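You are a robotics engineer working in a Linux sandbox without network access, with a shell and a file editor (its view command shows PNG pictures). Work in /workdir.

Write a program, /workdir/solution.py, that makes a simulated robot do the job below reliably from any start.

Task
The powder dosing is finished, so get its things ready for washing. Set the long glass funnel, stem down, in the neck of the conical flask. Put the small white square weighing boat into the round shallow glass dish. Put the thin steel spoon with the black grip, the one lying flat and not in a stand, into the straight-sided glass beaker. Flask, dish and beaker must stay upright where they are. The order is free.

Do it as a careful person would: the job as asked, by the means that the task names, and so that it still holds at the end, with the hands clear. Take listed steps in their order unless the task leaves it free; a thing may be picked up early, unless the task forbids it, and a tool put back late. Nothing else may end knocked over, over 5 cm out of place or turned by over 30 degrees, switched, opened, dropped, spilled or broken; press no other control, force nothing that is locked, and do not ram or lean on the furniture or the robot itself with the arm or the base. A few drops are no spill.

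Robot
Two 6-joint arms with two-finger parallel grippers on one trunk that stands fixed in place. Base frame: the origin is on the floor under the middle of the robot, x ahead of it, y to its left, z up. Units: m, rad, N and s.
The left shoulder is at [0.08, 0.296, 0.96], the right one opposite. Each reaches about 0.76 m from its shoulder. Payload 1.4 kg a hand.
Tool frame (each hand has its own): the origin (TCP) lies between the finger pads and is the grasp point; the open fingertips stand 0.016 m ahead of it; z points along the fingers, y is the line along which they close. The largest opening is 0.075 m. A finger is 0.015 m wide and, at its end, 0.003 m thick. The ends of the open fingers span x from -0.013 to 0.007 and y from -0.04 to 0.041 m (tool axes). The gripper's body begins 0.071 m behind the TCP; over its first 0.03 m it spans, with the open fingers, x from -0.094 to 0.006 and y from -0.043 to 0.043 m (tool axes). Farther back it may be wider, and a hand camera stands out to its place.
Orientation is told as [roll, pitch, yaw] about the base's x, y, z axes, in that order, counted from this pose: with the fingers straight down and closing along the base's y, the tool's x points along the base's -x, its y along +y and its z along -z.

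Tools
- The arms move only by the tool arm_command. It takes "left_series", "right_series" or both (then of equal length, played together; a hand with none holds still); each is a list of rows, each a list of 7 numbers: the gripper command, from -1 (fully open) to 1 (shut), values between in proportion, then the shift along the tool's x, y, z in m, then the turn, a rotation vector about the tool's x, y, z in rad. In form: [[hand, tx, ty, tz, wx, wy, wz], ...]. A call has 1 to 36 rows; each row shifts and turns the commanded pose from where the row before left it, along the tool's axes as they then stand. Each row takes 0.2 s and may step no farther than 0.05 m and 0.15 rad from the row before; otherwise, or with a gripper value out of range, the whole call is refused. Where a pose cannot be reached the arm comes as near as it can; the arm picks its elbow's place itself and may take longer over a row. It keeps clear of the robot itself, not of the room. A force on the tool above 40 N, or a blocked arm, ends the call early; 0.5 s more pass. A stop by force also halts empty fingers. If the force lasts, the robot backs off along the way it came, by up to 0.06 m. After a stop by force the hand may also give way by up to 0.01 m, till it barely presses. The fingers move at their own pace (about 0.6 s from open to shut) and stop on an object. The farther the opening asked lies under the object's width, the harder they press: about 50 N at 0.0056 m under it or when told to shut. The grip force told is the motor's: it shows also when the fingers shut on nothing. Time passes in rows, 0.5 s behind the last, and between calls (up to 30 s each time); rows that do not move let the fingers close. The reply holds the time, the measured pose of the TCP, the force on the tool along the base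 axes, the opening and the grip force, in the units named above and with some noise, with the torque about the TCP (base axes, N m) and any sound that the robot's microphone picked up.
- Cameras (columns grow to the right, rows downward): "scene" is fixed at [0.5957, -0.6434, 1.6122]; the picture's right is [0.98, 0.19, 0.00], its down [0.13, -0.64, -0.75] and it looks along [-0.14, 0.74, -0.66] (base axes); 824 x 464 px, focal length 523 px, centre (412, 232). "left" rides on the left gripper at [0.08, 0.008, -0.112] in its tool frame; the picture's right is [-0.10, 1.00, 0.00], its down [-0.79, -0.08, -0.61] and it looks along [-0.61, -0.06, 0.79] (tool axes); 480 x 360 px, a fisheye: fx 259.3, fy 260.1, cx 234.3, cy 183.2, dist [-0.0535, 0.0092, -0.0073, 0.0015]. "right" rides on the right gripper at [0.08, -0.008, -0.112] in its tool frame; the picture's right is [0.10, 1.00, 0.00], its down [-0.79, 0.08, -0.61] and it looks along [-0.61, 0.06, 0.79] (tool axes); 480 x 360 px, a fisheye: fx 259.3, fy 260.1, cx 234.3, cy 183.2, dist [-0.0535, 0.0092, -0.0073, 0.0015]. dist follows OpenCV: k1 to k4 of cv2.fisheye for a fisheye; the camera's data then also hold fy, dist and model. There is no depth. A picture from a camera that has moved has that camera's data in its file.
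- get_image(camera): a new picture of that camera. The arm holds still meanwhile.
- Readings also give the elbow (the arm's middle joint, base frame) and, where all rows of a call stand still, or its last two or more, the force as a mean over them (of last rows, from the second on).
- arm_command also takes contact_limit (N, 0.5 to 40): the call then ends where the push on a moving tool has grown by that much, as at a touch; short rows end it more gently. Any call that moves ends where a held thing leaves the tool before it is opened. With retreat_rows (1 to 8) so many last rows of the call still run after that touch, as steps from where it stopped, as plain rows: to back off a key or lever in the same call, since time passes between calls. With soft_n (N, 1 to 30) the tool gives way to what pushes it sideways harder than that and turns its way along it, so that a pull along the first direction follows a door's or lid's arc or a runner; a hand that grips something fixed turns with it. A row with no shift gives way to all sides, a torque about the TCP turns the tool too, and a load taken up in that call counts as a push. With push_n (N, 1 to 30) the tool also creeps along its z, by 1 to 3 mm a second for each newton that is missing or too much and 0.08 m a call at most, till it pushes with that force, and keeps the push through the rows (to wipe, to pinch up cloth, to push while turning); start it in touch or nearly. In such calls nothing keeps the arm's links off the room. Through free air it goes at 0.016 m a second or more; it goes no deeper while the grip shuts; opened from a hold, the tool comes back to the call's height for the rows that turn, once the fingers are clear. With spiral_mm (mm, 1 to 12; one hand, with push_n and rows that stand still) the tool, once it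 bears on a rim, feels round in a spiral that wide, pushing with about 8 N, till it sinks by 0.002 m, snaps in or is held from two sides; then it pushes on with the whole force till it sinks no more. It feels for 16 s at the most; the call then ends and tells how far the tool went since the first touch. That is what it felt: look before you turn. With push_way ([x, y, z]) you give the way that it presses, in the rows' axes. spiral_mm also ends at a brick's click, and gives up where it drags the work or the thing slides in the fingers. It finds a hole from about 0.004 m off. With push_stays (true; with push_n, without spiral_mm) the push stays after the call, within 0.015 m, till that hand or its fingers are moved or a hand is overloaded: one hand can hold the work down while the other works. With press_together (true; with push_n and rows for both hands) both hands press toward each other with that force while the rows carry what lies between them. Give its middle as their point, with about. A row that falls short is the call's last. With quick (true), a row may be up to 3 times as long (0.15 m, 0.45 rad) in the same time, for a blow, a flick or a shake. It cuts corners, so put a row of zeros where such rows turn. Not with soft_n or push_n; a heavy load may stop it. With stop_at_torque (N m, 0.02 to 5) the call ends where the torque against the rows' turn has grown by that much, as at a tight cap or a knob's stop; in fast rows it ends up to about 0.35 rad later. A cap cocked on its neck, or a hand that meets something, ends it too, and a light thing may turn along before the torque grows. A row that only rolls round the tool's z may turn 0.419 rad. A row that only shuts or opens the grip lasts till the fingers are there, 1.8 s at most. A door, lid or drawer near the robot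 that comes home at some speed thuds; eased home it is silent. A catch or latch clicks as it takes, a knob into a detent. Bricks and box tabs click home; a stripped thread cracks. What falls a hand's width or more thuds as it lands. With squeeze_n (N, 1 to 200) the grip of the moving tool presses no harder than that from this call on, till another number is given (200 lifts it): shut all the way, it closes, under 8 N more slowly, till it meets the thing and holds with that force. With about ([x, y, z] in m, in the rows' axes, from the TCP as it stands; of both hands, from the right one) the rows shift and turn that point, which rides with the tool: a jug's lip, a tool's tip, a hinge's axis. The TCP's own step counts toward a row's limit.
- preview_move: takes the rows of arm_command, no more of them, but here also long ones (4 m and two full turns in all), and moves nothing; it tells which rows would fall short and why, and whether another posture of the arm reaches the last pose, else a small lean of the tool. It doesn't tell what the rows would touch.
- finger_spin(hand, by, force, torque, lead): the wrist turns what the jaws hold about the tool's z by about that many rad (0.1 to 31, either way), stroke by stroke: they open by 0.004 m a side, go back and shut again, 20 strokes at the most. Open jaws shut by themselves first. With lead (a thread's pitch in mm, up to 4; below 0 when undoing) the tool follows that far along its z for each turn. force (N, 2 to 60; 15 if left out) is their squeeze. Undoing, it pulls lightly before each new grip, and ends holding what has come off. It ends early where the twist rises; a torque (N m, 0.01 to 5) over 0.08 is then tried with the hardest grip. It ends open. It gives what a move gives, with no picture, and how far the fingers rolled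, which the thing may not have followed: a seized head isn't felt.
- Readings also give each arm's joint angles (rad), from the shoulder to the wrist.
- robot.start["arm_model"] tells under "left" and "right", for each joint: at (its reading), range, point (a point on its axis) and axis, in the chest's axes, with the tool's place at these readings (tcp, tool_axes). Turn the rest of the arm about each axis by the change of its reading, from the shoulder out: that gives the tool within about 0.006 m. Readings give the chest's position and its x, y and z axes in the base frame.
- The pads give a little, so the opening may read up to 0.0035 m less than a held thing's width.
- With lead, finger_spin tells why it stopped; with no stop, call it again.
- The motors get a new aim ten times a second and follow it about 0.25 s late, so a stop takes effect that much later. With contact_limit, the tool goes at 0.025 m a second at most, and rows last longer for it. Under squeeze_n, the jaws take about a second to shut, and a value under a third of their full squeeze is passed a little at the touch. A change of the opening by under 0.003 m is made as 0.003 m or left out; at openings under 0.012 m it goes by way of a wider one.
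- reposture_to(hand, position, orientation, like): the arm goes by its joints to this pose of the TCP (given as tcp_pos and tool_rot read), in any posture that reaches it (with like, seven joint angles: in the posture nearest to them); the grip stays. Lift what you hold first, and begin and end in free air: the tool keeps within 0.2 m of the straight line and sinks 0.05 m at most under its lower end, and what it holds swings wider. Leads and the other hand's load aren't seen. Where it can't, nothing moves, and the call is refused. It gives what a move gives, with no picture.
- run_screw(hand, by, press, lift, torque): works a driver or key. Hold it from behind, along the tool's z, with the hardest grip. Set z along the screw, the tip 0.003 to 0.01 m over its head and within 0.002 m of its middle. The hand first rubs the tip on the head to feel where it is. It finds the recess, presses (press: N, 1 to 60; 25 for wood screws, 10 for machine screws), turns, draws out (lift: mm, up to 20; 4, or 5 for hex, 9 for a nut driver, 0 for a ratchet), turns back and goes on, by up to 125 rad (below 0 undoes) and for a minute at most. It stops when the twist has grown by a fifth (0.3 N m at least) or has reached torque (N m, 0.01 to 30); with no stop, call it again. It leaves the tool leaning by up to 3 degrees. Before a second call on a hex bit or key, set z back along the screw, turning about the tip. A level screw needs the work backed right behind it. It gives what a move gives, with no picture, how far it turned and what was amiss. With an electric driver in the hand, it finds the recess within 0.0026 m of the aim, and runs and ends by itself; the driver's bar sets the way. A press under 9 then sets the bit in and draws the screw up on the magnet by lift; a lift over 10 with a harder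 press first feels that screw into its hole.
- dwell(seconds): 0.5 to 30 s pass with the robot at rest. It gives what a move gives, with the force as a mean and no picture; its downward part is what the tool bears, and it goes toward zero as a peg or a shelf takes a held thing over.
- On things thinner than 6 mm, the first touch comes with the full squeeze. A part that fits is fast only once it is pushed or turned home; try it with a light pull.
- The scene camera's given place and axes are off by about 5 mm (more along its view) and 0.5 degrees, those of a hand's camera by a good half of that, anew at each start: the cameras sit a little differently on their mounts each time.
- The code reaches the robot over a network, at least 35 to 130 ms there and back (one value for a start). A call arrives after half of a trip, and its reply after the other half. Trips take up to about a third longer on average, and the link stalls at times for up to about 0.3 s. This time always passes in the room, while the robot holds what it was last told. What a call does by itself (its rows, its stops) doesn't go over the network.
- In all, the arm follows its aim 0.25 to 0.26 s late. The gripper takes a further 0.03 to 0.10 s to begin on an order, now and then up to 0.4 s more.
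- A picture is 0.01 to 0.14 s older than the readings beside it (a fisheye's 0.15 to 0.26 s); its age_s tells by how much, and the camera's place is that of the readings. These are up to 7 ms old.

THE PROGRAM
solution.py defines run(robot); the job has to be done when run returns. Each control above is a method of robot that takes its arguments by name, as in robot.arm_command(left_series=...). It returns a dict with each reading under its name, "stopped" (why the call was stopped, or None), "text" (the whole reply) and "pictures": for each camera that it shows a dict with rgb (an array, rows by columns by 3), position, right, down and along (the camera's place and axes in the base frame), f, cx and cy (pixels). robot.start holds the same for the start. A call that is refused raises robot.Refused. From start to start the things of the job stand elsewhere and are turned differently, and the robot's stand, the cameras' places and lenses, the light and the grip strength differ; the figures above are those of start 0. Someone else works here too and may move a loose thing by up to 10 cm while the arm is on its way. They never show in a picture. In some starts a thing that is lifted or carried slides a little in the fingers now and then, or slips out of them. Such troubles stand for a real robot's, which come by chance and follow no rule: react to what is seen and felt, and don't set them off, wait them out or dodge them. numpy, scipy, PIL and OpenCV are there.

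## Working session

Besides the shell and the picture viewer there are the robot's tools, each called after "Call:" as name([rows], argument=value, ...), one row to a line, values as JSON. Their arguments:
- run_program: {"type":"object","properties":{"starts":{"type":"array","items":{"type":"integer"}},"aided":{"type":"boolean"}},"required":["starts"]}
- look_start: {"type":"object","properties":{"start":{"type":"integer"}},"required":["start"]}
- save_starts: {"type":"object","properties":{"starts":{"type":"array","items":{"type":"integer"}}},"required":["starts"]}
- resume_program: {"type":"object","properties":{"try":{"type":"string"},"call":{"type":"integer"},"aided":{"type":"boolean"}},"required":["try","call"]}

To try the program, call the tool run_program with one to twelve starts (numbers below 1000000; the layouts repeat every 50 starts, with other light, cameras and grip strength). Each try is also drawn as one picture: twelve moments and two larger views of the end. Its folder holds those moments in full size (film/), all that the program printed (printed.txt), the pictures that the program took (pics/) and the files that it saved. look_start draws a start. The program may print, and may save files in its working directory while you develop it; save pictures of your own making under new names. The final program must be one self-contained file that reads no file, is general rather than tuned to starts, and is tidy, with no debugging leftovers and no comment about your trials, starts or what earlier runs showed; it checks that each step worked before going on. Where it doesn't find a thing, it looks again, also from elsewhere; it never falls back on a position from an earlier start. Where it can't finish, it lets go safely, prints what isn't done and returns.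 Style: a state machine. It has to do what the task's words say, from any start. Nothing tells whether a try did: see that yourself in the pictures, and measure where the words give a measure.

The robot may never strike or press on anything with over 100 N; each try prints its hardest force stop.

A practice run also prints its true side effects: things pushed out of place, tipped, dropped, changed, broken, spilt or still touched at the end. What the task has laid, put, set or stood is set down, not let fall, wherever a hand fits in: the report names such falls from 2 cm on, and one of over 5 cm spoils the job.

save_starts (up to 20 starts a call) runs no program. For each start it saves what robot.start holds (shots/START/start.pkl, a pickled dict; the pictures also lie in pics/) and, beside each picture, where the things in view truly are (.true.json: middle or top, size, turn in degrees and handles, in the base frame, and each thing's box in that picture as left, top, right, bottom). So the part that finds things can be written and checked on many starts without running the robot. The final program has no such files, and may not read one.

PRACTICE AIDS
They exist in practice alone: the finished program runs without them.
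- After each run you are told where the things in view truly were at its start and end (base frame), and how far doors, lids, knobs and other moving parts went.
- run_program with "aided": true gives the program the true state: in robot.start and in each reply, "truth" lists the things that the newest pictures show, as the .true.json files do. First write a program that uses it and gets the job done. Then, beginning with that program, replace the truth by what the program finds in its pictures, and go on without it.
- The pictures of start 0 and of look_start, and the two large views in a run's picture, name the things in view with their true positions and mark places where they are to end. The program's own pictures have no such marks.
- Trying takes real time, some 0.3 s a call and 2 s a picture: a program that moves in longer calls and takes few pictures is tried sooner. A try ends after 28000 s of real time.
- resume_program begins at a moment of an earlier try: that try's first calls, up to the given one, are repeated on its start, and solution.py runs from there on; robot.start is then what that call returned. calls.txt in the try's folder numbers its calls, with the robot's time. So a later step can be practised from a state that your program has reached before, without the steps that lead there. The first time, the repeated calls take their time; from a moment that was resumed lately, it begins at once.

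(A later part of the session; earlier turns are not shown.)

```bash
cd /workdir; wc -l parts/*.py; cat parts/p3_world.py
```

```text
   87 parts/p0_head.py
   83 parts/p1_robot.py
  365 parts/p2_vision.py
  358 parts/p3_world.py
  309 parts/p4_plan.py
  512 parts/p5_task.py
 1714 total
# ---------------------------------------------------------------------- what the robot knows

NAMES = ("beaker", "funnel", "flask", "dish", "spoon", "boat")
VESSEL = {"boat": "dish", "spoon": "beaker", "funnel": "flask"}
BENCH_AREA = np.array([[0.33, -0.56], [0.9, 0.56]])
# The merit of an outline that confirms a thing at its place, and the merit that finds it anew.
SEEN = {"beaker": 0.22, "funnel": 0.22, "flask": 0.22, "dish": 0.27, "spoon": 0.38, "boat": 0.22, "gripper": 0.22}
SEEN_OFF_BENCH = {"funnel": 0.22, "spoon": 0.25, "boat": 0.22}
FOUND = {"beaker": 0.37, "funnel": 0.34, "flask": 0.34, "dish": 0.36, "spoon": 0.45, "boat": 0.34}
CLEARLY = 0.12                                # merit beyond SEEN that leaves no doubt
SLIP = {"boat": spread([0.001, 0, 0.001], [0, 3 * DEG, 0]),         # how each may slide in the fingers
        "spoon": spread([0.005, 0, 0.005], [0, 14 * DEG, 0]), "funnel": spread([0.007, 0, 0.004], [0, 12 * DEG, 0])}


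class Arm:
    """One arm: its readings and, by the belief's calibration, where it truly is."""

    ZEROS = 2 * DEG                                           # spreads: of the joints' zeros,
    SAG = 0.003                                               # of their give per N m,
    ROOT = spread(0.006, 0.3 * DEG)                           # of the arm's footing,
    PLAY = np.array([0.15, 0.15, 0.2, 0.3, 0.35, 0.35]) * DEG  # of the joints from stop to stop
    MOUNT = spread([0.003, 0.002, 0.0035], 0.3 * DEG)         # and of the camera on the hand

    def __init__(self, hand, belief, start):
        self.hand, self.belief = hand, belief
        self.slots, self.mount_slots = belief.claim(21), belief.claim(6)
        self.joints, self.opening = self.joints_in(start), start[hand + "_opening"]
        self.grip, self.lead = -1.0, np.zeros(6)              # as commanded: the fingers; the aim's lead on the joints
        self.mount = compose(inverse(links(hand, self.joints)[3]), camera_pose(start["pictures"][hand]))

    def joints_in(self, reading):
        q, s = reading[self.hand + "_joint angles"], -SIDE[self.hand]
        return np.array([s * q[0], q[1], q[3], q[4], s * (q[5] - np.pi / 2), s * q[6]])

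    def read(self, reading):
        joints = self.joints_in(reading)
        travel = np.linalg.norm(joints - self.joints)
        if travel > 0.004:
            self.belief.forget(self.slots[15:], 0.9 * np.exp(-travel / 0.7))
        self.joints, self.opening = joints, reading[self.hand + "_opening"]

    def joint_errors(self, joints, states):
        upper, fore, wrist, tool = links(self.hand, joints)
        s, e, w, h = (np.sum(point * spin(2, joints[..., 0])[..., 0], -1) for point in
                      (upper[0], fore[0], wrist[0], tool[0] - apply(tool[1], HAND - 0.05 * UP)))
        torques = 9.8 * np.stack([1.1 * e + 0.5 * w + 1.45 * h - 3.05 * s, 0.5 * w + 1.45 * h - 1.95 * e,
                                  1.2 * (h - w)], -1)
        v = states[..., self.slots]
        sag = (0.002 + self.SAG * v[..., 6:9]) * torques
        return self.ZEROS * v[..., :6] + self.PLAY * v[..., 15:] + sag @ np.eye(6)[1:4]

    def footing(self, states):
        root = arm_root(self.hand), np.eye(3)
        return compose(twisted(root, self.ROOT * states[..., self.slots[9:15]]), inverse(root))

    def frames(self, joints, states=None):
        """True frames of the links for joint readings."""
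        states = self.belief.mean if states is None else states
        footing = self.footing(states)
        return [compose(footing, frame) for frame in links(self.hand, joints + self.joint_errors(joints, states))]

    def pose_at(self, states):
        return self.frames(self.joints, states)[3]

    def pose(self):
        return self.pose_at(self.belief.mean)

    def mount_at(self, states):
        return twisted(self.mount, self.MOUNT * states[..., self.mount_slots])

    def camera(self):
        return Body(self.hand, np.r_[self.slots, self.mount_slots],
                    lambda states: compose(self.pose_at(states), self.mount_at(states)))

    def solve(self, pose):
        """Joint readings that truly put the tool at the poses, and the room left to the arm's limits (m)."""
        true, reach = joints_for(self.hand, compose(inverse(self.footing(self.belief.mean)), pose))
        joints = true - self.joint_errors(true - self.joint_errors(true, self.belief.mean), self.belief.mean)
        too_straight = np.maximum(0.45 - joints[..., 2:3], 0)         # out of reach, the elbow still stays bent
        return joints + too_straight * [0, -0.49, 1, -0.51, 0, 0], np.minimum(joint_room(joints), reach - 0.002)

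    def balls(self, joints, opening):
        frames = self.frames(joints)
        return np.concatenate([placed(frame, balls) for frame, balls in
                               zip(frames, LINK_BALLS + (hand_balls(self.hand, opening),))], -2)


class Thing(Body):
    """One of the job's things; it rests on the bench, or has a holder: a hand or a vessel."""

    def __init__(self, name, belief):
        super().__init__(name, belief.claim(6), None)
        self.own, self.belief, self.holder, self.doubt = self.slots, belief, None, None
        self.known, self.sought, self.fallen = False, True, False
        self.sightings = {}                         # merit beyond what is needed, in the newest pictures that can tell
        self.witnesses, self.evidence = set(), 0.0  # the cameras that have seen it where it was found; their last vote
        self.proven = False                         # whether they have left no doubt of it
        self.bed = self.backdrop = None             # its pose and the scene before it was taken up

    def pose(self):
        return self.pose_at(self.belief.mean)

    def seen(self, surplus=0.0):
        return any(merit >= surplus for merit in self.sightings.values())

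    def missed(self):
        return bool(self.sightings) and not self.seen()

    def vote(self):
        """Sums up the sightings; the search for the thing ends when two cameras bear it out."""
        if self.sightings:
            self.evidence = sum(max(merit, -0.08) for merit in self.sightings.values())
        self.proven |= self.evidence > 2 * CLEARLY
        if len(self.witnesses) > 1 and self.seen() and (self.holder or self.evidence > CLEARLY):
            self.sought = False
        return self.evidence

    def question(self):
        self.sought, self.witnesses = True, set()

    def rest(self, pose, shape, askew=False):
        """Puts the thing on the bench; askew, it may lean on something."""
        angles = np.array([12 * askew, 12 * askew, 10 * (self.name in VESSEL)]) * DEG
        doubt = spread([0.02, 0.02, 0.004 * askew], angles)
        self.belief.forget(self.own)
        self.slots, self.doubt, self.holder, self.sightings = self.own, doubt, None, {}
        self.shape, self.known, self.witnesses, self.evidence, self.proven = shape, True, set(), 0.0, False
        self.pose_at = lambda states: twisted(pose, doubt * states[..., self.own])

    def attach(self, holder, seat, doubt, pivot=0.0):
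        """Seats the thing in a holder; in doubt, it turns about the point of its z axis at pivot."""
        if self.holder is None:
            self.bed = self.pose()
        self.belief.forget(self.own)
        self.slots, self.doubt, self.holder, self.sightings = np.r_[self.own, holder.slots], doubt, holder, {}
        seat, back = compose(seat, (pivot * UP, np.eye(3))), (-pivot * UP, np.eye(3))
        self.pose_at = lambda states: compose(holder.pose_at(states),
                                              compose(twisted(seat, doubt * states[..., self.own]), back))

    def lose(self):
        self.known, self.sought, self.holder, self.sightings, self.evidence = False, True, None, {}, 0.0

    def seat(self):
        return compose(inverse(self.holder.pose()), self.pose())

    def loosen(self, by):
        self.belief.loosen(self.own, np.divide(by, self.doubt, out=np.zeros(6), where=self.doubt > 0))


class World:
    """Keeps track of arms, cameras and things."""

    def __init__(self, robot):
        self.robot, self.belief, self.rng = robot, Belief(), np.random.default_rng(0)
        self.arms = {hand: Arm(hand, self.belief, robot.start) for hand in SIDE}
        self.things = {name: Thing(name, self.belief) for name in NAMES}
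        self.trial = Thing("spoon", self.belief)
        slots, given = self.belief.claim(6), camera_pose(robot.start["pictures"]["scene"])
        doubt = spread(0.006, 0.45 * DEG)
        self.scene = Body("scene", slots, lambda states: twisted(given, doubt * states[..., slots]))

    def load_of(self, arm):
        return next(((thing.name, thing.seat()) for thing in self.things.values() if thing.holder is arm), None)

    def calibrate_mount(self, arm, picture):
        """Finds how the camera sits on its hand from the open fingers in its picture."""
        view = View(picture, Body(arm.hand, arm.mount_slots, arm.mount_at))
        origin = np.zeros(3), np.eye(3)
        fingers = Body("gripper", arm.mount_slots, lambda states: twisted(origin, 0 * states[..., :6]))
        merit, _, state = self.best_fit(view, fingers)
        if merit > SEEN["gripper"]:
            self.belief.fit([(view, fingers)], state, (1.5, 1), keep=True)

    def view(self, camera, picture):
        """The picture, with all that the robot's own body hides marked."""
        view = View(picture, self.scene if camera == "scene" else self.arms[camera].camera())
        eye = view.pose_at(self.belief.mean)
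        for arm in self.arms.values():
            if arm.hand != camera:
                view.hide(arm.balls(arm.joints, arm.opening), eye, 0.004)
                continue
            mount = arm.mount_at(self.belief.mean)
            finger = np.vstack([FINGER_EDGE, [[-0.06, 0.0375, -0.06], [0.006, 0.0375, -0.06]]])
            for side in (1, -1):
                view.hide_hull((finger + [0, (arm.opening - OPEN) / 2, 0]) * [1, side, 1], mount)
            view.hide_hull(np.array(list(itertools.product((-0.09, 0.008), (-0.052, 0.052), (-0.061, -0.07)))), mount)
        return view

    def best_fit(self, view, thing, count=1200):
        """The best match of a thing near its believed pose: merit, share in view and state."""
        states = self.belief.draws(np.union1d(view.slots, thing.slots), count, self.rng)
        rough = view.match(thing.shape, thing.pose_at(states), view.pose_at(states), 2, 2)[0]
        best = -np.inf, 0.0, 0.0, None
        for k in [0, *np.argsort(-rough)[:3]]:
            state, cost = self.belief.fit([(view, thing)], states[k])
            merit, share = view.match(thing.shape, thing.pose_at(state), view.pose_at(state))
            if merit - 0.004 * cost > best[0] and cost < 30:
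                best = merit - 0.004 * cost, merit / max(share, 0.3), share, state
        return best[1:]

    def track(self, view, thing, surplus=0.0):
        """Takes in the view if it shows the thing about where it is believed to be; tells whether it did."""
        thing.sightings.pop(view.name, None)
        if view.match(thing.shape, thing.pose(), view.pose_at(self.belief.mean))[1] < 0.25:
            return False
        fits, shape = {}, thing.shape
        for thing.shape in {shape} | {posture[0] for posture in POSTURES[thing.name] if thing.fallen}:
            fits[thing.shape] = self.best_fit(view, thing)
        best = max(sorted(fits), key=lambda each: fits[each][0] - UNLIKELY.get(each, 0))
        merit, share, state = fits[best]
        NOTE(view, thing, merit, share)
        merit -= (SEEN_OFF_BENCH if thing.holder else SEEN)[thing.name]
        thing.shape = best if merit >= surplus else shape
        if merit >= surplus:
            self.belief.fit([(view, thing)], state, (1.5, 1), keep=True)
            thing.witnesses.add(view.name)
        if merit >= surplus or merit < 0 and (share > 0.5 or state is None):
            thing.sightings[view.name] = merit
        return merit >= surplus

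    def sweep(self, view, posture, area, yaws, bare=True):
        """The best place for a thing in this posture on this part of the bench, bare or not, with its merit."""
        shape, eye = posture[0], view.pose_at(self.belief.mean)
        x, y = (grid.ravel() for grid in np.meshgrid(*(np.arange(a, b, 0.005) for a, b in area.T)))
        spots = (np.stack([x, y, BENCH + 0 * x], -1) - eye[0]) @ eye[1]
        inside = (spots[:, 2] > 0) & (np.abs(view.project(spots) - view.centre) < view.centre + 20).all(1)
        doubt = bare * view.doubt(shape, resting(posture, x, y, yaws[0]), eye)
        x, y, doubt = (values[inside & (doubt < 0.35)] for values in (x, y, doubt))
        rough = []
        for yaw, first in itertools.product(yaws, range(0, len(x), 4000)):
            part = slice(first, first + 4000)
            poses = resting(posture, x[part], y[part], yaw)
            merit = view.match(shape, poses, eye, 2 if view.name == "scene" else 3, 2)[0] - doubt[part]
            rough += [(merit[k], *poses[0][k, :2], yaw) for k in np.argsort(-merit)[:12]]
        tried, best = [], (0.0, None)
        for _, *place in sorted(rough, reverse=True):
            if len(tried) < 10 and all((np.abs(np.subtract(place, old)) > [0.008, 0.008, 0.15]).any() for old in tried):
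                tried.append(place)
                self.trial.rest(resting(posture, *place), shape)
                state, cost = self.belief.fit([(view, self.trial)], windows=(4, 3, 2.5, 2, 1.5, 1))
                pose, camera = self.trial.pose_at(state), view.pose_at(state)
                merit, share = view.match(shape, pose, camera)
                merit = merit / max(share, 0.75) - bare * view.doubt(shape, pose, camera) - 0.004 * cost
                if merit > best[0]:
                    best = merit, pose
        return best

    def search(self, view, thing):
        """The poses on the bench, with their outlines, at which this view may show the thing."""
        area, yaw = BENCH_AREA, 0.0
        if not thing.sought:
            area = np.clip(thing.pose()[0][:2] + [[-0.14], [0.14]], *BENCH_AREA)
            yaw = yaw_of(thing.pose())
        usable, eye = view.usable.copy(), view.pose_at(self.belief.mean)
        for other in self.things.values():
            if other is not thing and other.sightings.get(view.name, -1) >= 0:
                points = outline(other.shape, compose(inverse(other.pose()), eye)[0])[0]
                view.hide(placed(other.pose(), np.c_[points, np.full(len(points), 0.001)]), eye, 0)
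        finds = []
        for posture in POSTURES[thing.name][:None if thing.fallen else 1]:
            lies = posture[2] % 180 > 0
            yaws = np.arange(0, 360, 5) if lies else np.arange(0, 90 if thing.name == "boat" else 180, 15)
            near = (np.cos(yaws * DEG) > 0.97) | (not lies) | thing.fallen
            for some in filter(len, (yaws[near], yaws[~near]) if thing.name in VESSEL else [yaws[:1]]):
                merit, pose = self.sweep(view, posture, area, yaw + some * DEG)
                NOTE(view, thing, merit, -1 if merit > FOUND[thing.name] else -2)
                if merit > FOUND[thing.name]:
                    finds.append((pose, posture[0]))
                    break
        if thing.name == "boat" and thing.fallen and self.things["dish"].known:
            area = self.things["dish"].pose()[0][:2] + [[-0.03], [0.031]]
            merit, pose = self.sweep(view, POSTURES["boat"][0], area, np.arange(0, 90, 15) * DEG, False)
            NOTE(view, thing, merit, -1 if merit > FOUND[thing.name] else -2)
            finds += [(pose, "boat")] if merit > FOUND["boat"] else []
        view.usable = usable
        return finds

    def find(self, views, thing):
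        """Searches for a thing that is unknown or may have left its place; all views vote on each find."""
        def settle(body, finder, pose, shape):
            dish, eye = self.things["dish"], finder.pose_at(self.belief.mean)[0]
            on_dish = thing.name == "boat" and dish.known and np.linalg.norm(pose[0] - dish.pose()[0]) < 0.07
            body.rest(shifted(pose, 0.005 * on_dish * (eye - pose[0]) / (eye - pose[0])[2]), shape, on_dish)
            for view in sorted(views, key=lambda view: view is not finder):
                self.track(view, body)
            return body.vote()

        self.trial.name = thing.name
        enough = 0 if thing.seen(CLEARLY) and not thing.sought else CLEARLY
        best = thing.evidence + 0.14 if thing.known else -np.inf, None
        for view in views:
            if thing.sightings.get(view.name, -1 if thing.sought else 1) < enough:
                for find in self.search(view, thing):
                    with self.belief.supposing():
                        votes = settle(self.trial, view, *find)
                    if votes > best[0]:
                        best = votes, (view, *find)
        if best[1]:
            NOTE(best[1][0], thing, best[0], -3)
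            settle(thing, *best[1])

    def study(self, pictures):
        """Takes in all that these pictures, taken together, show; returns the views."""
        views = [self.view(camera, picture) for camera, picture in pictures.items()]
        pairs = []
        for thing in sorted(self.things.values(), key=lambda thing: thing.holder is not None):
            thing.sightings = {}
            if thing.known:
                thing.loosen(spread(0.0005, 0.25 * DEG))
                pairs += [(view.against(*thing.backdrop) if view.name == "scene" and thing.holder and thing.backdrop
                           else view, thing) for view in views        # a hand's camera can't tell how its load has slid
                          if thing.holder is not self.arms.get(view.name, False)]
        SHOWN = pairs
        for surplus in (CLEARLY, 0):
            pairs = [pair for pair in pairs if not self.track(*pair, surplus)]
        for view in views:
            if view.name in self.arms and not self.load_of(self.arms[view.name]):
                self.recalibrate(view)
        for view, thing in pairs:
            if thing.sightings.get(view.name, 0) < 0 and isinstance(thing.holder, Arm):
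                thing.loosen(SLIP[thing.name])
                self.track(view, thing)
        for thing in self.things.values():
            thing.vote()
            if thing.sought or thing.holder is None:
                self.find(views, thing)
        SHOW(self, views, SHOWN)
        return views

    def recalibrate(self, view):
        """Takes back the trust in an arm whose camera shows the things all beside their places."""
        def merits(states, *coarse):
            camera = view.pose_at(states)
            return np.array([view.match(thing.shape, thing.pose_at(states), camera, *coarse)[0] for thing in things])

        things = [thing for thing in self.things.values() if thing.holder is None and view.name in thing.sightings]
        if sum(thing.sightings[view.name] < 0 for thing in things) < 1 or len(things) < 2 \
                or sum(thing.sightings[view.name] > CLEARLY for thing in things) > len(things) / 2:
            return
        slots, pairs = self.arms[view.name].slots, [(view, thing) for thing in things]
        before = merits(self.belief.mean)
        with self.belief.supposing():
            self.belief.loosen(slots, 0.8)
            states = self.belief.draws(slots, 4000, self.rng)
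            fits = [self.belief.fit(pairs, states[k])[0] for k in np.argsort(-merits(states, 3, 2).sum(0))[:5]]
        state = max(fits, key=lambda state: merits(state).sum())
        gains = np.sort(merits(state) - before)
        NOTE(view, things[0], gains.sum(), -5)
        if gains.sum() > 0.3 and gains[-2] > 0.08 and gains[0] > -0.03:
            NOTE(view, things[0], gains.sum(), -4)
            self.belief.loosen(slots, 0.8)
            self.belief.fit(pairs, state, (1.5, 1), keep=True)
            for thing in things:
                self.track(view, thing)


def NOTE(*a): pass
def SHOW(*a): pass
```

```bash
cd /workdir; cat parts/p2_vision.py
```

```text
# ------------------------------------------------------------------------ outlines of things

LINE, STEP, SHINE = 0, 1, 2      # a dark line; an edge that is darker to its left; a bright line
FUNNEL_STEM = 0.142
SPOON_GRIP = np.array([0.014, 0.016, 0.0125])             # half sizes
SPOON_LENGTH = 0.1115                                     # from the grip's middle to the bowl's end
FLASK_HEIGHT, BEAKER_HEIGHT = 0.145, 0.095


def ring(radius, height, count, kind):
    angle = (np.arange(count) + 0.5) * 2 * np.pi / count
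    c, s = np.cos(angle), np.sin(angle)
    points = np.stack([radius * c, radius * s, height + 0 * c], -1)
    return points, np.stack([-s, c, 0 * c], -1), kind, 1.0


def flanks(eye, low, high, count):
    """Both silhouette lines of a cone between two (radius, height) pairs, as seen from eye."""
    share = np.tile((np.arange(count) + 0.5) / count, 2)
    radius, height = low[0] + share * (high[0] - low[0]), low[1] + share * (high[1] - low[1])
    slope = (high[0] - low[0]) / (high[1] - low[1])
    x, y, z = (eye[..., k, None] for k in range(3))
    cosine = (low[0] + slope * (z - low[1])) / np.hypot(x, y)
    angle = np.arctan2(y, x) + np.repeat([1, -1], count) * np.arccos(np.clip(cosine, -1, 1))
    c, s = np.cos(angle), np.sin(angle)
    points = np.stack([radius * c, radius * s, height + 0 * c], -1)
    return points, np.stack([slope * c, slope * s, 1 + 0 * c], -1), LINE, np.abs(cosine) < 0.95


def block(eye, half, count):
    """The edges of a dark box that lie on its silhouette, as seen from eye."""
    parts = []
    for along, sign_a, sign_b in itertools.product(range(3), (1, -1), (1, -1)):
        a, b = (along + 1) % 3, (along + 2) % 3
        points = np.zeros((count, 3))
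        points[:, along] = half[along] * 1.7 * ((np.arange(count) + 0.5) / count - 0.5)
        points[:, a], points[:, b] = sign_a * half[a], sign_b * half[b]
        way = (sign_a * eye[..., a] > half[a]) * 1.0 - (sign_b * eye[..., b] > half[b])
        tangent = (way * sign_a * sign_b)[..., None, None] * np.eye(3)[along]
        parts.append((points, tangent, STEP, np.abs(way)[..., None]))
    return parts


def square(half, height, count, kind):
    run = ((np.arange(count) + 0.5) / count - 0.5) * 1.6 * half
    side = np.stack([half + 0 * run, run, height + 0 * run], -1)
    quarters = spin(2, np.arange(4) * np.pi / 2)
    return [(side @ q.T, q[:, 1] * (-1 if kind == STEP else 1), kind, 1.0) for q in quarters]


FINGER_EDGE = np.array([[-0.042, 0.0375, -0.0375], [-0.0254, 0.0375, -0.0125], [-0.0154, 0.0375, 0.003],
                        [-0.0039, 0.0375, 0.0146], [0.006, 0.039, 0.0184], [0.006, 0.042, 0.003],
                        [0.006, 0.0446, -0.012], [0.006, 0.0526, -0.031], [0.006, 0.0608, -0.0507],
                        [0.006, 0.0613, -0.059]])


def gripper_edges():
    """The silhouette of the open fingers as their own camera sees it."""
    parts = []
    for side in (1, -1):
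        for a, b, count in zip(FINGER_EDGE, FINGER_EDGE[1:], (6, 4, 3, 2, 3, 3, 4, 4, 2)):
            points = (a + np.outer((np.arange(count) + 0.5) / count, b - a)) * [1, side, 1]
            parts.append((points, -side * unit(b - a) * [1, side, 1], STEP, 1.0))
    return parts


def outline(name, eye):
    """Points, tangents, kinds and weights of a thing's visible curves, in its own frame."""
    if name == "dish":
        parts = [ring(0.043, 0.0128, 48, LINE)]
    elif name == "beaker":
        parts = [ring(0.0345, 0.095, 40, LINE), flanks(eye, (0.0323, 0.01), (0.0323, 0.08), 8),
                 ring(0.0346, 0.002, 16, STEP)]
    elif name == "flask":
        parts = [ring(0.017, 0.1434, 24, LINE), flanks(eye, (0.0151, 0.108), (0.0151, 0.135), 3),
                 flanks(eye, (0.0384, 0.008), (0.0151, 0.107), 10), ring(0.0416, 0.002, 24, STEP)]
    elif name == "funnel":
        parts = [ring(0.0442, 0.0932, 36, LINE), flanks(eye, (0.0045, 0.0), (0.0407, 0.09), 12),
                 flanks(eye, (0.0039, -FUNNEL_STEM), (0.0039, 0.0), 14)]
    elif name == "boat":
        parts = square(0.0236, 0.01, 6, STEP) + square(0.0218, 0.01, 6, SHINE)
    elif name == "upturned boat":
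        parts = square(0.0195, 0.01, 12, STEP)
    elif name == "gripper":
        parts = gripper_edges()
    else:
        rod = np.outer(np.linspace(-0.105, -0.02, 14), UP)
        half = [0.0119, 0.0154, 0.011] if name == "spoon" else [0.0154, 0.0119, 0.011]
        clear = np.linalg.norm(np.cross(rod, unit(eye[..., None, :] - rod)), axis=-1) > 0.014      # of the grip
        parts = block(eye, np.array(half), 4) + [(rod, UP, LINE, clear)]
    shapes = [eye.shape[:-1] + (part[0].shape[-2],) for part in parts]
    points, tangents = (np.concatenate([np.broadcast_to(part[k], shape + (3,))
                                        for part, shape in zip(parts, shapes)], -2) for k in (0, 1))
    kinds = np.concatenate([np.full(shape[-1], part[2]) for part, shape in zip(parts, shapes)])
    weights = np.concatenate([np.broadcast_to(part[3], shape) for part, shape in zip(parts, shapes)], -1)
    return points, tangents, kinds, weights * 1.0


# How things rest on the bench: outline, height and tilt of their frame. All but the first follow a fall.
POSTURES = {"boat": (("boat", 0.0, 0), ("upturned boat", 0.0, 0)),
            "spoon": (("spoon", SPOON_GRIP[0], 90), ("spoon on edge", SPOON_GRIP[1], 90),
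                      ("spoon", 0.0145, 130), ("spoon", SPOON_GRIP[2], 180)),
            "funnel": (("funnel", 0.0285, 80),),
            **{name: ((name, 0.0, 0),) for name in ("dish", "beaker", "flask")}}
UNLIKELY = {"upturned boat": 0.08}                        # the lead in merit that a rare outline needs


def resting(posture, x, y, yaw):
    """Poses of a thing on the bench; a funnel or spoon that lies has its z along yaw."""
    x, y, yaw = np.broadcast_arrays(x, y, yaw)
    return np.stack([x, y, BENCH + posture[1] + 0 * x], -1), spin(2, yaw) @ spin(1, posture[2] * DEG)


def yaw_of(pose):
    return np.arctan2(-pose[1][0, 1], pose[1][1, 1])


# ---------------------------------------------------------------------------------- pictures

class Belief:
    """All unknowns as one Gaussian; each is a deviation in units of its first spread."""

    def __init__(self):
        self.mean, self.covariance = np.zeros(0), np.zeros((0, 0))

    def claim(self, count):
        slots = np.arange(count) + len(self.mean)
        self.mean, self.covariance = np.pad(self.mean, (0, count)), np.pad(self.covariance, (0, count))
        self.forget(slots)
        return slots

    def forget(self, slots, kept=0.0):
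        """Lets these unknowns take new values, which keep the given share of the old ones."""
        self.mean[slots] *= kept
        self.covariance[slots] *= kept
        self.covariance[:, slots] *= kept
        self.covariance[slots, slots] += 1 - kept ** 2

    def loosen(self, slots, by):
        self.covariance[slots, slots] += np.square(by)

    @contextlib.contextmanager
    def supposing(self):
        """What is taken in meanwhile is dropped again."""
        saved = self.mean.copy(), self.covariance.copy()
        yield
        self.mean, self.covariance = saved

    def draws(self, slots, count, rng):
        """Random states in which these slots vary; the first one is the mean."""
        root = np.linalg.cholesky(self.covariance[np.ix_(slots, slots)] + 1e-12 * np.eye(len(slots)))
        states = np.tile(self.mean, (count, 1))
        states[1:, slots] += 1.2 * rng.normal(size=(count - 1, len(slots))) @ root.T
        return states

    def fit(self, pairs, start=None, windows=(3, 2.5, 2, 1.5, 1.5, 1), keep=False):
        """The state in which outlines and pictures of the (view, thing) pairs agree best, and
        how unlikely it was beforehand. With keep, the belief takes it in."""
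        bodies = list({id(body): body for pair in pairs for body in pair}.values())
        slots = np.unique(np.concatenate([body.slots for body in bodies]))
        before = np.linalg.inv(self.covariance[np.ix_(slots, slots)])
        state = (self.mean if start is None else start).copy()
        nudges = np.zeros((len(slots) + 1, len(state)))
        nudges[1 + np.arange(len(slots)), slots] = 1e-4
        for window in windows:
            poses, twists = {}, {}
            for body in bodies:
                p, r = body.pose_at(state + nudges)
                change = r[1:] @ r[0].T
                poses[id(body)] = p[0], r[0]
                twists[id(body)] = np.c_[p[1:] - p[0], change[:, 2, 1], change[:, 0, 2], change[:, 1, 0]].T / 1e-4
            normal, pull = before.copy(), before @ (self.mean - state)[slots]
            for view, thing in pairs:
                offsets, weights, slopes, points = view.offsets(thing.shape, poses[id(thing)], poses[id(view)], window)
                jacobian = sum(sign * np.hstack([slopes, np.cross(points - poses[id(body)][0], slopes)])
                               @ twists[id(body)] for body, sign in ((thing, 1), (view, -1)))
                normal += jacobian.T @ (jacobian * weights[:, None])
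                pull += jacobian.T @ (weights * offsets)
            state[slots] += np.linalg.solve(normal, pull)
        step = (state - self.mean)[slots]
        if keep:
            gain = self.covariance[:, slots] @ before
            self.mean = self.mean + gain @ step
            self.covariance -= gain @ (self.covariance[np.ix_(slots, slots)] - np.linalg.inv(normal)) @ gain.T
            self.covariance = (self.covariance + self.covariance.T) / 2
        return state, step @ before @ step


class Body:
    """Something with an uncertain pose: pose_at(states) depends on these slots of the state."""

    def __init__(self, name, slots, pose_at):
        self.name, self.shape, self.slots, self.pose_at = name, name, slots, pose_at


def camera_pose(picture):
    axes = np.array([picture["right"], picture["down"], picture["along"]], float).T
    return np.array(picture["position"], float), Rotation.from_matrix(axes).as_matrix()


class View(Body):
    """A picture with its line and edge maps; its pose is that of the camera."""

    WAYS = 12                                                       # orientations per half turn

    def __init__(self, picture, camera):
        super().__init__(camera.name, camera.slots, camera.pose_at)
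        self.focal = np.array([picture["f"], picture.get("fy", picture["f"])])
        self.centre = np.array([picture["cx"], picture["cy"]]) - 0.5
        self.fisheye = picture["dist"] if picture.get("model") == "fisheye" else None
        self.gray = np.asarray(picture["rgb"], np.float32).mean(2)
        self.usable = np.zeros(self.gray.shape, np.uint8)
        self.usable[3:-3, 3:-3] = 1
        if self.fisheye is not None:
            y, x = np.indices(self.gray.shape)
            rim = (cv2.blur(self.gray, (3, 3)) < 12) & (np.hypot(x - self.centre[0], y - self.centre[1]) > 220)
            self.usable[cv2.dilate(rim.astype(np.uint8), np.ones((11, 11))) > 0] = 0
        self.filter()

    def against(self, gray, usable):
        """This view without the fine detail that an earlier picture of the same fixed camera showed too."""
        view = copy.copy(self)
        view.usable = self.usable & usable
        gain = np.median(((self.gray + 1) / (gray + 1))[view.usable > 0])
        view.gray = np.maximum(self.gray - gain * (gray - cv2.GaussianBlur(gray, (0, 0), 6)), 0)
        view.filter(any_line=True)
        return view

    def filter(self, any_line=False):
        """Fills the maps [kind, orientation, row, column] of strength over the grain."""
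        level = cv2.GaussianBlur(self.gray, (0, 0), 3) + 30
        bright = level > np.percentile(level, 55)
        y, x = np.mgrid[-6:7, -6:7].astype(np.float32)

        def responses(width, order):
            out = []
            for angle in np.arange(self.WAYS) * np.pi / self.WAYS:
                across = (x * np.cos(angle) + y * np.sin(angle)) / width
                bell = np.exp(-0.5 * (across ** 2 + ((y * np.cos(angle) - x * np.sin(angle)) / 2) ** 2))
                kernel = bell * (across if order == 1 else across ** 2 - (bell * across ** 2).sum() / bell.sum())
                out.append(cv2.filter2D(self.gray, -1, kernel / np.abs(kernel).sum()) / level)
            out = np.array(out)
            return out / max(1.48 * np.median(np.abs(out[::3, bright])), 0.002)

        ridge, edge = responses(0.9, 2), responses(0.9, 1)
        dark = np.maximum(ridge - 0.4 * np.abs(edge), 0.3 * np.abs(edge))
        shine = -ridge - 0.2 * np.abs(edge)
        self.strength = np.empty((4 * self.WAYS,) + self.gray.shape, np.float16)
        self.evidence = np.empty(self.strength.shape, np.uint8)     # 127 stands for certainty
        for k, layer in enumerate(itertools.chain(np.maximum(dark, shine) if any_line else dark, edge, -edge, shine)):
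            self.strength[k], self.evidence[k] = layer, 127.5 - 381 / (np.maximum(layer, 1) + 2)
        self.busy = np.maximum(self.evidence.max(0) / 127 - 0.25, 0)
        self.merits = {}

    def merit(self, slack):
        """Evidence over the clutter around it, for outlines that may lie slack pixels off."""
        if slack not in self.merits:
            disc = cv2.getStructuringElement(cv2.MORPH_ELLIPSE, (2 * slack + 1, 2 * slack + 1))
            wide = np.array([cv2.dilate(layer, disc) for layer in self.evidence], np.int8)
            for a, b in ((0, 1), (1, 3), (3, 4)):
                group = wide[a * self.WAYS:b * self.WAYS]
                group -= np.rint(cv2.GaussianBlur(group.mean(0, np.float32), (0, 0), 4 + slack)).astype(np.int8)
            self.merits[slack] = wide
        return self.merits[slack]

    def project(self, points):
        """Pixels of points given in the camera's frame."""
        flat, depth = points[..., :2], points[..., 2]
        if self.fisheye is None:
            scale = 1 / np.maximum(depth, 1e-3)
        else:
            radius = np.hypot(flat[..., 0], flat[..., 1]) + 1e-9
            angle = np.arctan2(radius, depth)
            k, s = self.fisheye, np.minimum(angle, 1.3) ** 2
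            scale = angle * (1 + s * (k[0] + s * (k[1] + s * (k[2] + s * k[3])))) / radius
        return flat * scale[..., None] * self.focal + self.centre

    def cell(self, pixels):
        rows, columns = self.gray.shape
        return (np.clip(pixels[..., 1] + 0.5, 0, rows - 1).astype(int),
                np.clip(pixels[..., 0] + 0.5, 0, columns - 1).astype(int))

    def hide(self, balls, camera, margin):
        """Marks what lies behind (or around) these balls as not usable."""
        centres = (balls[:, :3] - camera[0]) @ camera[1]
        distance = np.linalg.norm(centres, axis=1)
        ahead = (centres[:, 2] > 0.3 * distance) & (distance > 0.03)
        radii = (balls[:, 3] + margin) / distance * self.focal[0]
        if self.fisheye is None:
            radii *= (distance / np.maximum(centres[:, 2], 1e-3)) ** 1.5
        for pixel, radius in zip(self.project(centres[ahead]), radii[ahead]):
            cv2.circle(self.usable, (int(pixel[0]), int(pixel[1])), int(radius + 2), 0, -1)

    def hide_hull(self, points, camera):
        inside = (points - camera[0]) @ camera[1]
        if inside[:, 2].min() > 0.01:
            hull = cv2.convexHull(self.project(inside).astype(np.int32))
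            cv2.fillConvexPoly(self.usable, hull, 0)
            cv2.polylines(self.usable, [hull], True, 0, 5)

    def trace(self, name, seen, every=1):
        """Pixels, normals, map layers, weights and points of a thing at pose seen (camera frame)."""
        points, tangents, kinds, weights = outline(name, inverse(seen)[0])
        back = np.swapaxes(seen[1], -1, -2)
        points = points[..., ::every, :] @ back + seen[0][..., None, :]
        pixels = self.project(points)
        way = self.project(points + 1e-3 * (tangents[..., ::every, :] @ back)) - pixels
        angle = np.arctan2(way[..., 0], -way[..., 1])
        sector = np.rint(angle * self.WAYS / np.pi).astype(int)
        kinds = kinds[::every]
        layers = np.array([0, 1, 3])[kinds] * self.WAYS + sector % (np.array([1, 2, 1])[kinds] * self.WAYS)
        return pixels, angle, layers, weights[..., ::every], points

    def match(self, name, pose, camera, slack=1, every=1):
        """Mean merit of a thing's outline at the poses, and the share of it that is in view."""
        pixels, _, layers, weights, _ = self.trace(name, compose(inverse(camera), pose), every)
        cell = self.cell(pixels)
        shown = weights * self.usable[cell]
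        total = weights.sum(-1) + 1e-9
        return (self.merit(slack)[(layers,) + cell] * shown).sum(-1) / (127 * total), shown.sum(-1) / total

    def doubt(self, name, pose, camera):
        """What speaks against a find: a grip that is not black, no plain bench round a boat or dish."""
        seen = compose(inverse(camera), pose)

        def cells(points):
            return self.cell(self.project(points @ np.swapaxes(seen[1], -1, -2) + seen[0][..., None, :]))

        if "spoon" in name:
            grip = self.gray[cells(np.vstack([np.eye(3), -np.eye(3)]) * 0.006)].mean(-1)
            bench = self.gray[cells(np.array(list(itertools.product([0.014], (-0.04, 0.04), (-0.08, -0.04, 0, 0.04)))))]
            return np.clip(1.5 * (grip / (np.sort(bench, -1)[..., -3] + 1) - 0.35), 0, 0.5)
        if name not in ("boat", "upturned boat", "dish"):
            return 0 * pose[0][..., 0]
        halo = 9 * np.linalg.norm(seen[0], axis=-1)[..., None, None] / self.focal[0]
        around = cells(ring(1, 0, 20, LINE)[0] * ((0.044 if name == "dish" else 0.031) + halo) + 0.005 * UP)
        inside = self.gray[cells(ring(0.008, 0.005, 4, LINE)[0])].mean(-1)
        unlike = np.abs(np.log((np.median(self.gray[around], -1) + 1) / (inside + 1)))
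        clutter = np.sort(np.where(self.usable[around], self.busy[around], 0.15), -1)[..., :14].mean(-1)
        return 1.5 * clutter + np.clip(2 * (unlike - 0.12), 0, 0.5) + UNLIKELY.get(name, 0)

    def offsets(self, name, pose, camera, window):
        """How far the picture's curves lie beside the thing's outline, with weights and slopes."""
        pixels, angle, layers, weights, points = self.trace(name, compose(inverse(camera), pose))
        normals = np.stack([np.cos(angle), np.sin(angle)], -1)
        steps = np.arange(-int(4 * window) - 2, int(4 * window) + 3) * 0.5
        rows, columns = self.gray.shape
        probe = np.clip(pixels[:, None] + steps[:, None] * normals[:, None], 0, (columns - 1.01, rows - 1.01))
        u, v = probe[..., 0].astype(int), probe[..., 1].astype(int)
        a, b = probe[..., 0] - u, probe[..., 1] - v
        layer, s = layers[:, None], self.strength
        profile = ((s[layer, v, u] * (1 - a) + s[layer, v, u + 1] * a) * (1 - b)
                   + (s[layer, v + 1, u] * (1 - a) + s[layer, v + 1, u + 1] * a) * b)
        before, here, after = profile[:, :-2], profile[:, 1:-1], profile[:, 2:]
        clear = np.maximum(here - 1, 0)
        peaks = (here >= before) * (here > after) * clear / (clear + 4) * np.exp(-0.5 * (steps[1:-1] / window) ** 2)
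        best = np.arange(len(pixels)), peaks.argmax(1)
        bend = np.minimum(before[best] - 2 * here[best] + after[best], -1e-6)
        offsets = steps[1:-1][best[1]] + np.clip(0.25 * (before[best] - after[best]) / bend, -0.25, 0.25)
        weights = weights * peaks[best] * self.usable[self.cell(pixels)]
        slopes = np.stack([((self.project(points + 1e-4 * axis) - pixels) * normals).sum(-1) / 1e-4
                           for axis in camera[1]], -1)
        return offsets, weights, slopes, points @ camera[1].T + camera[0]
```

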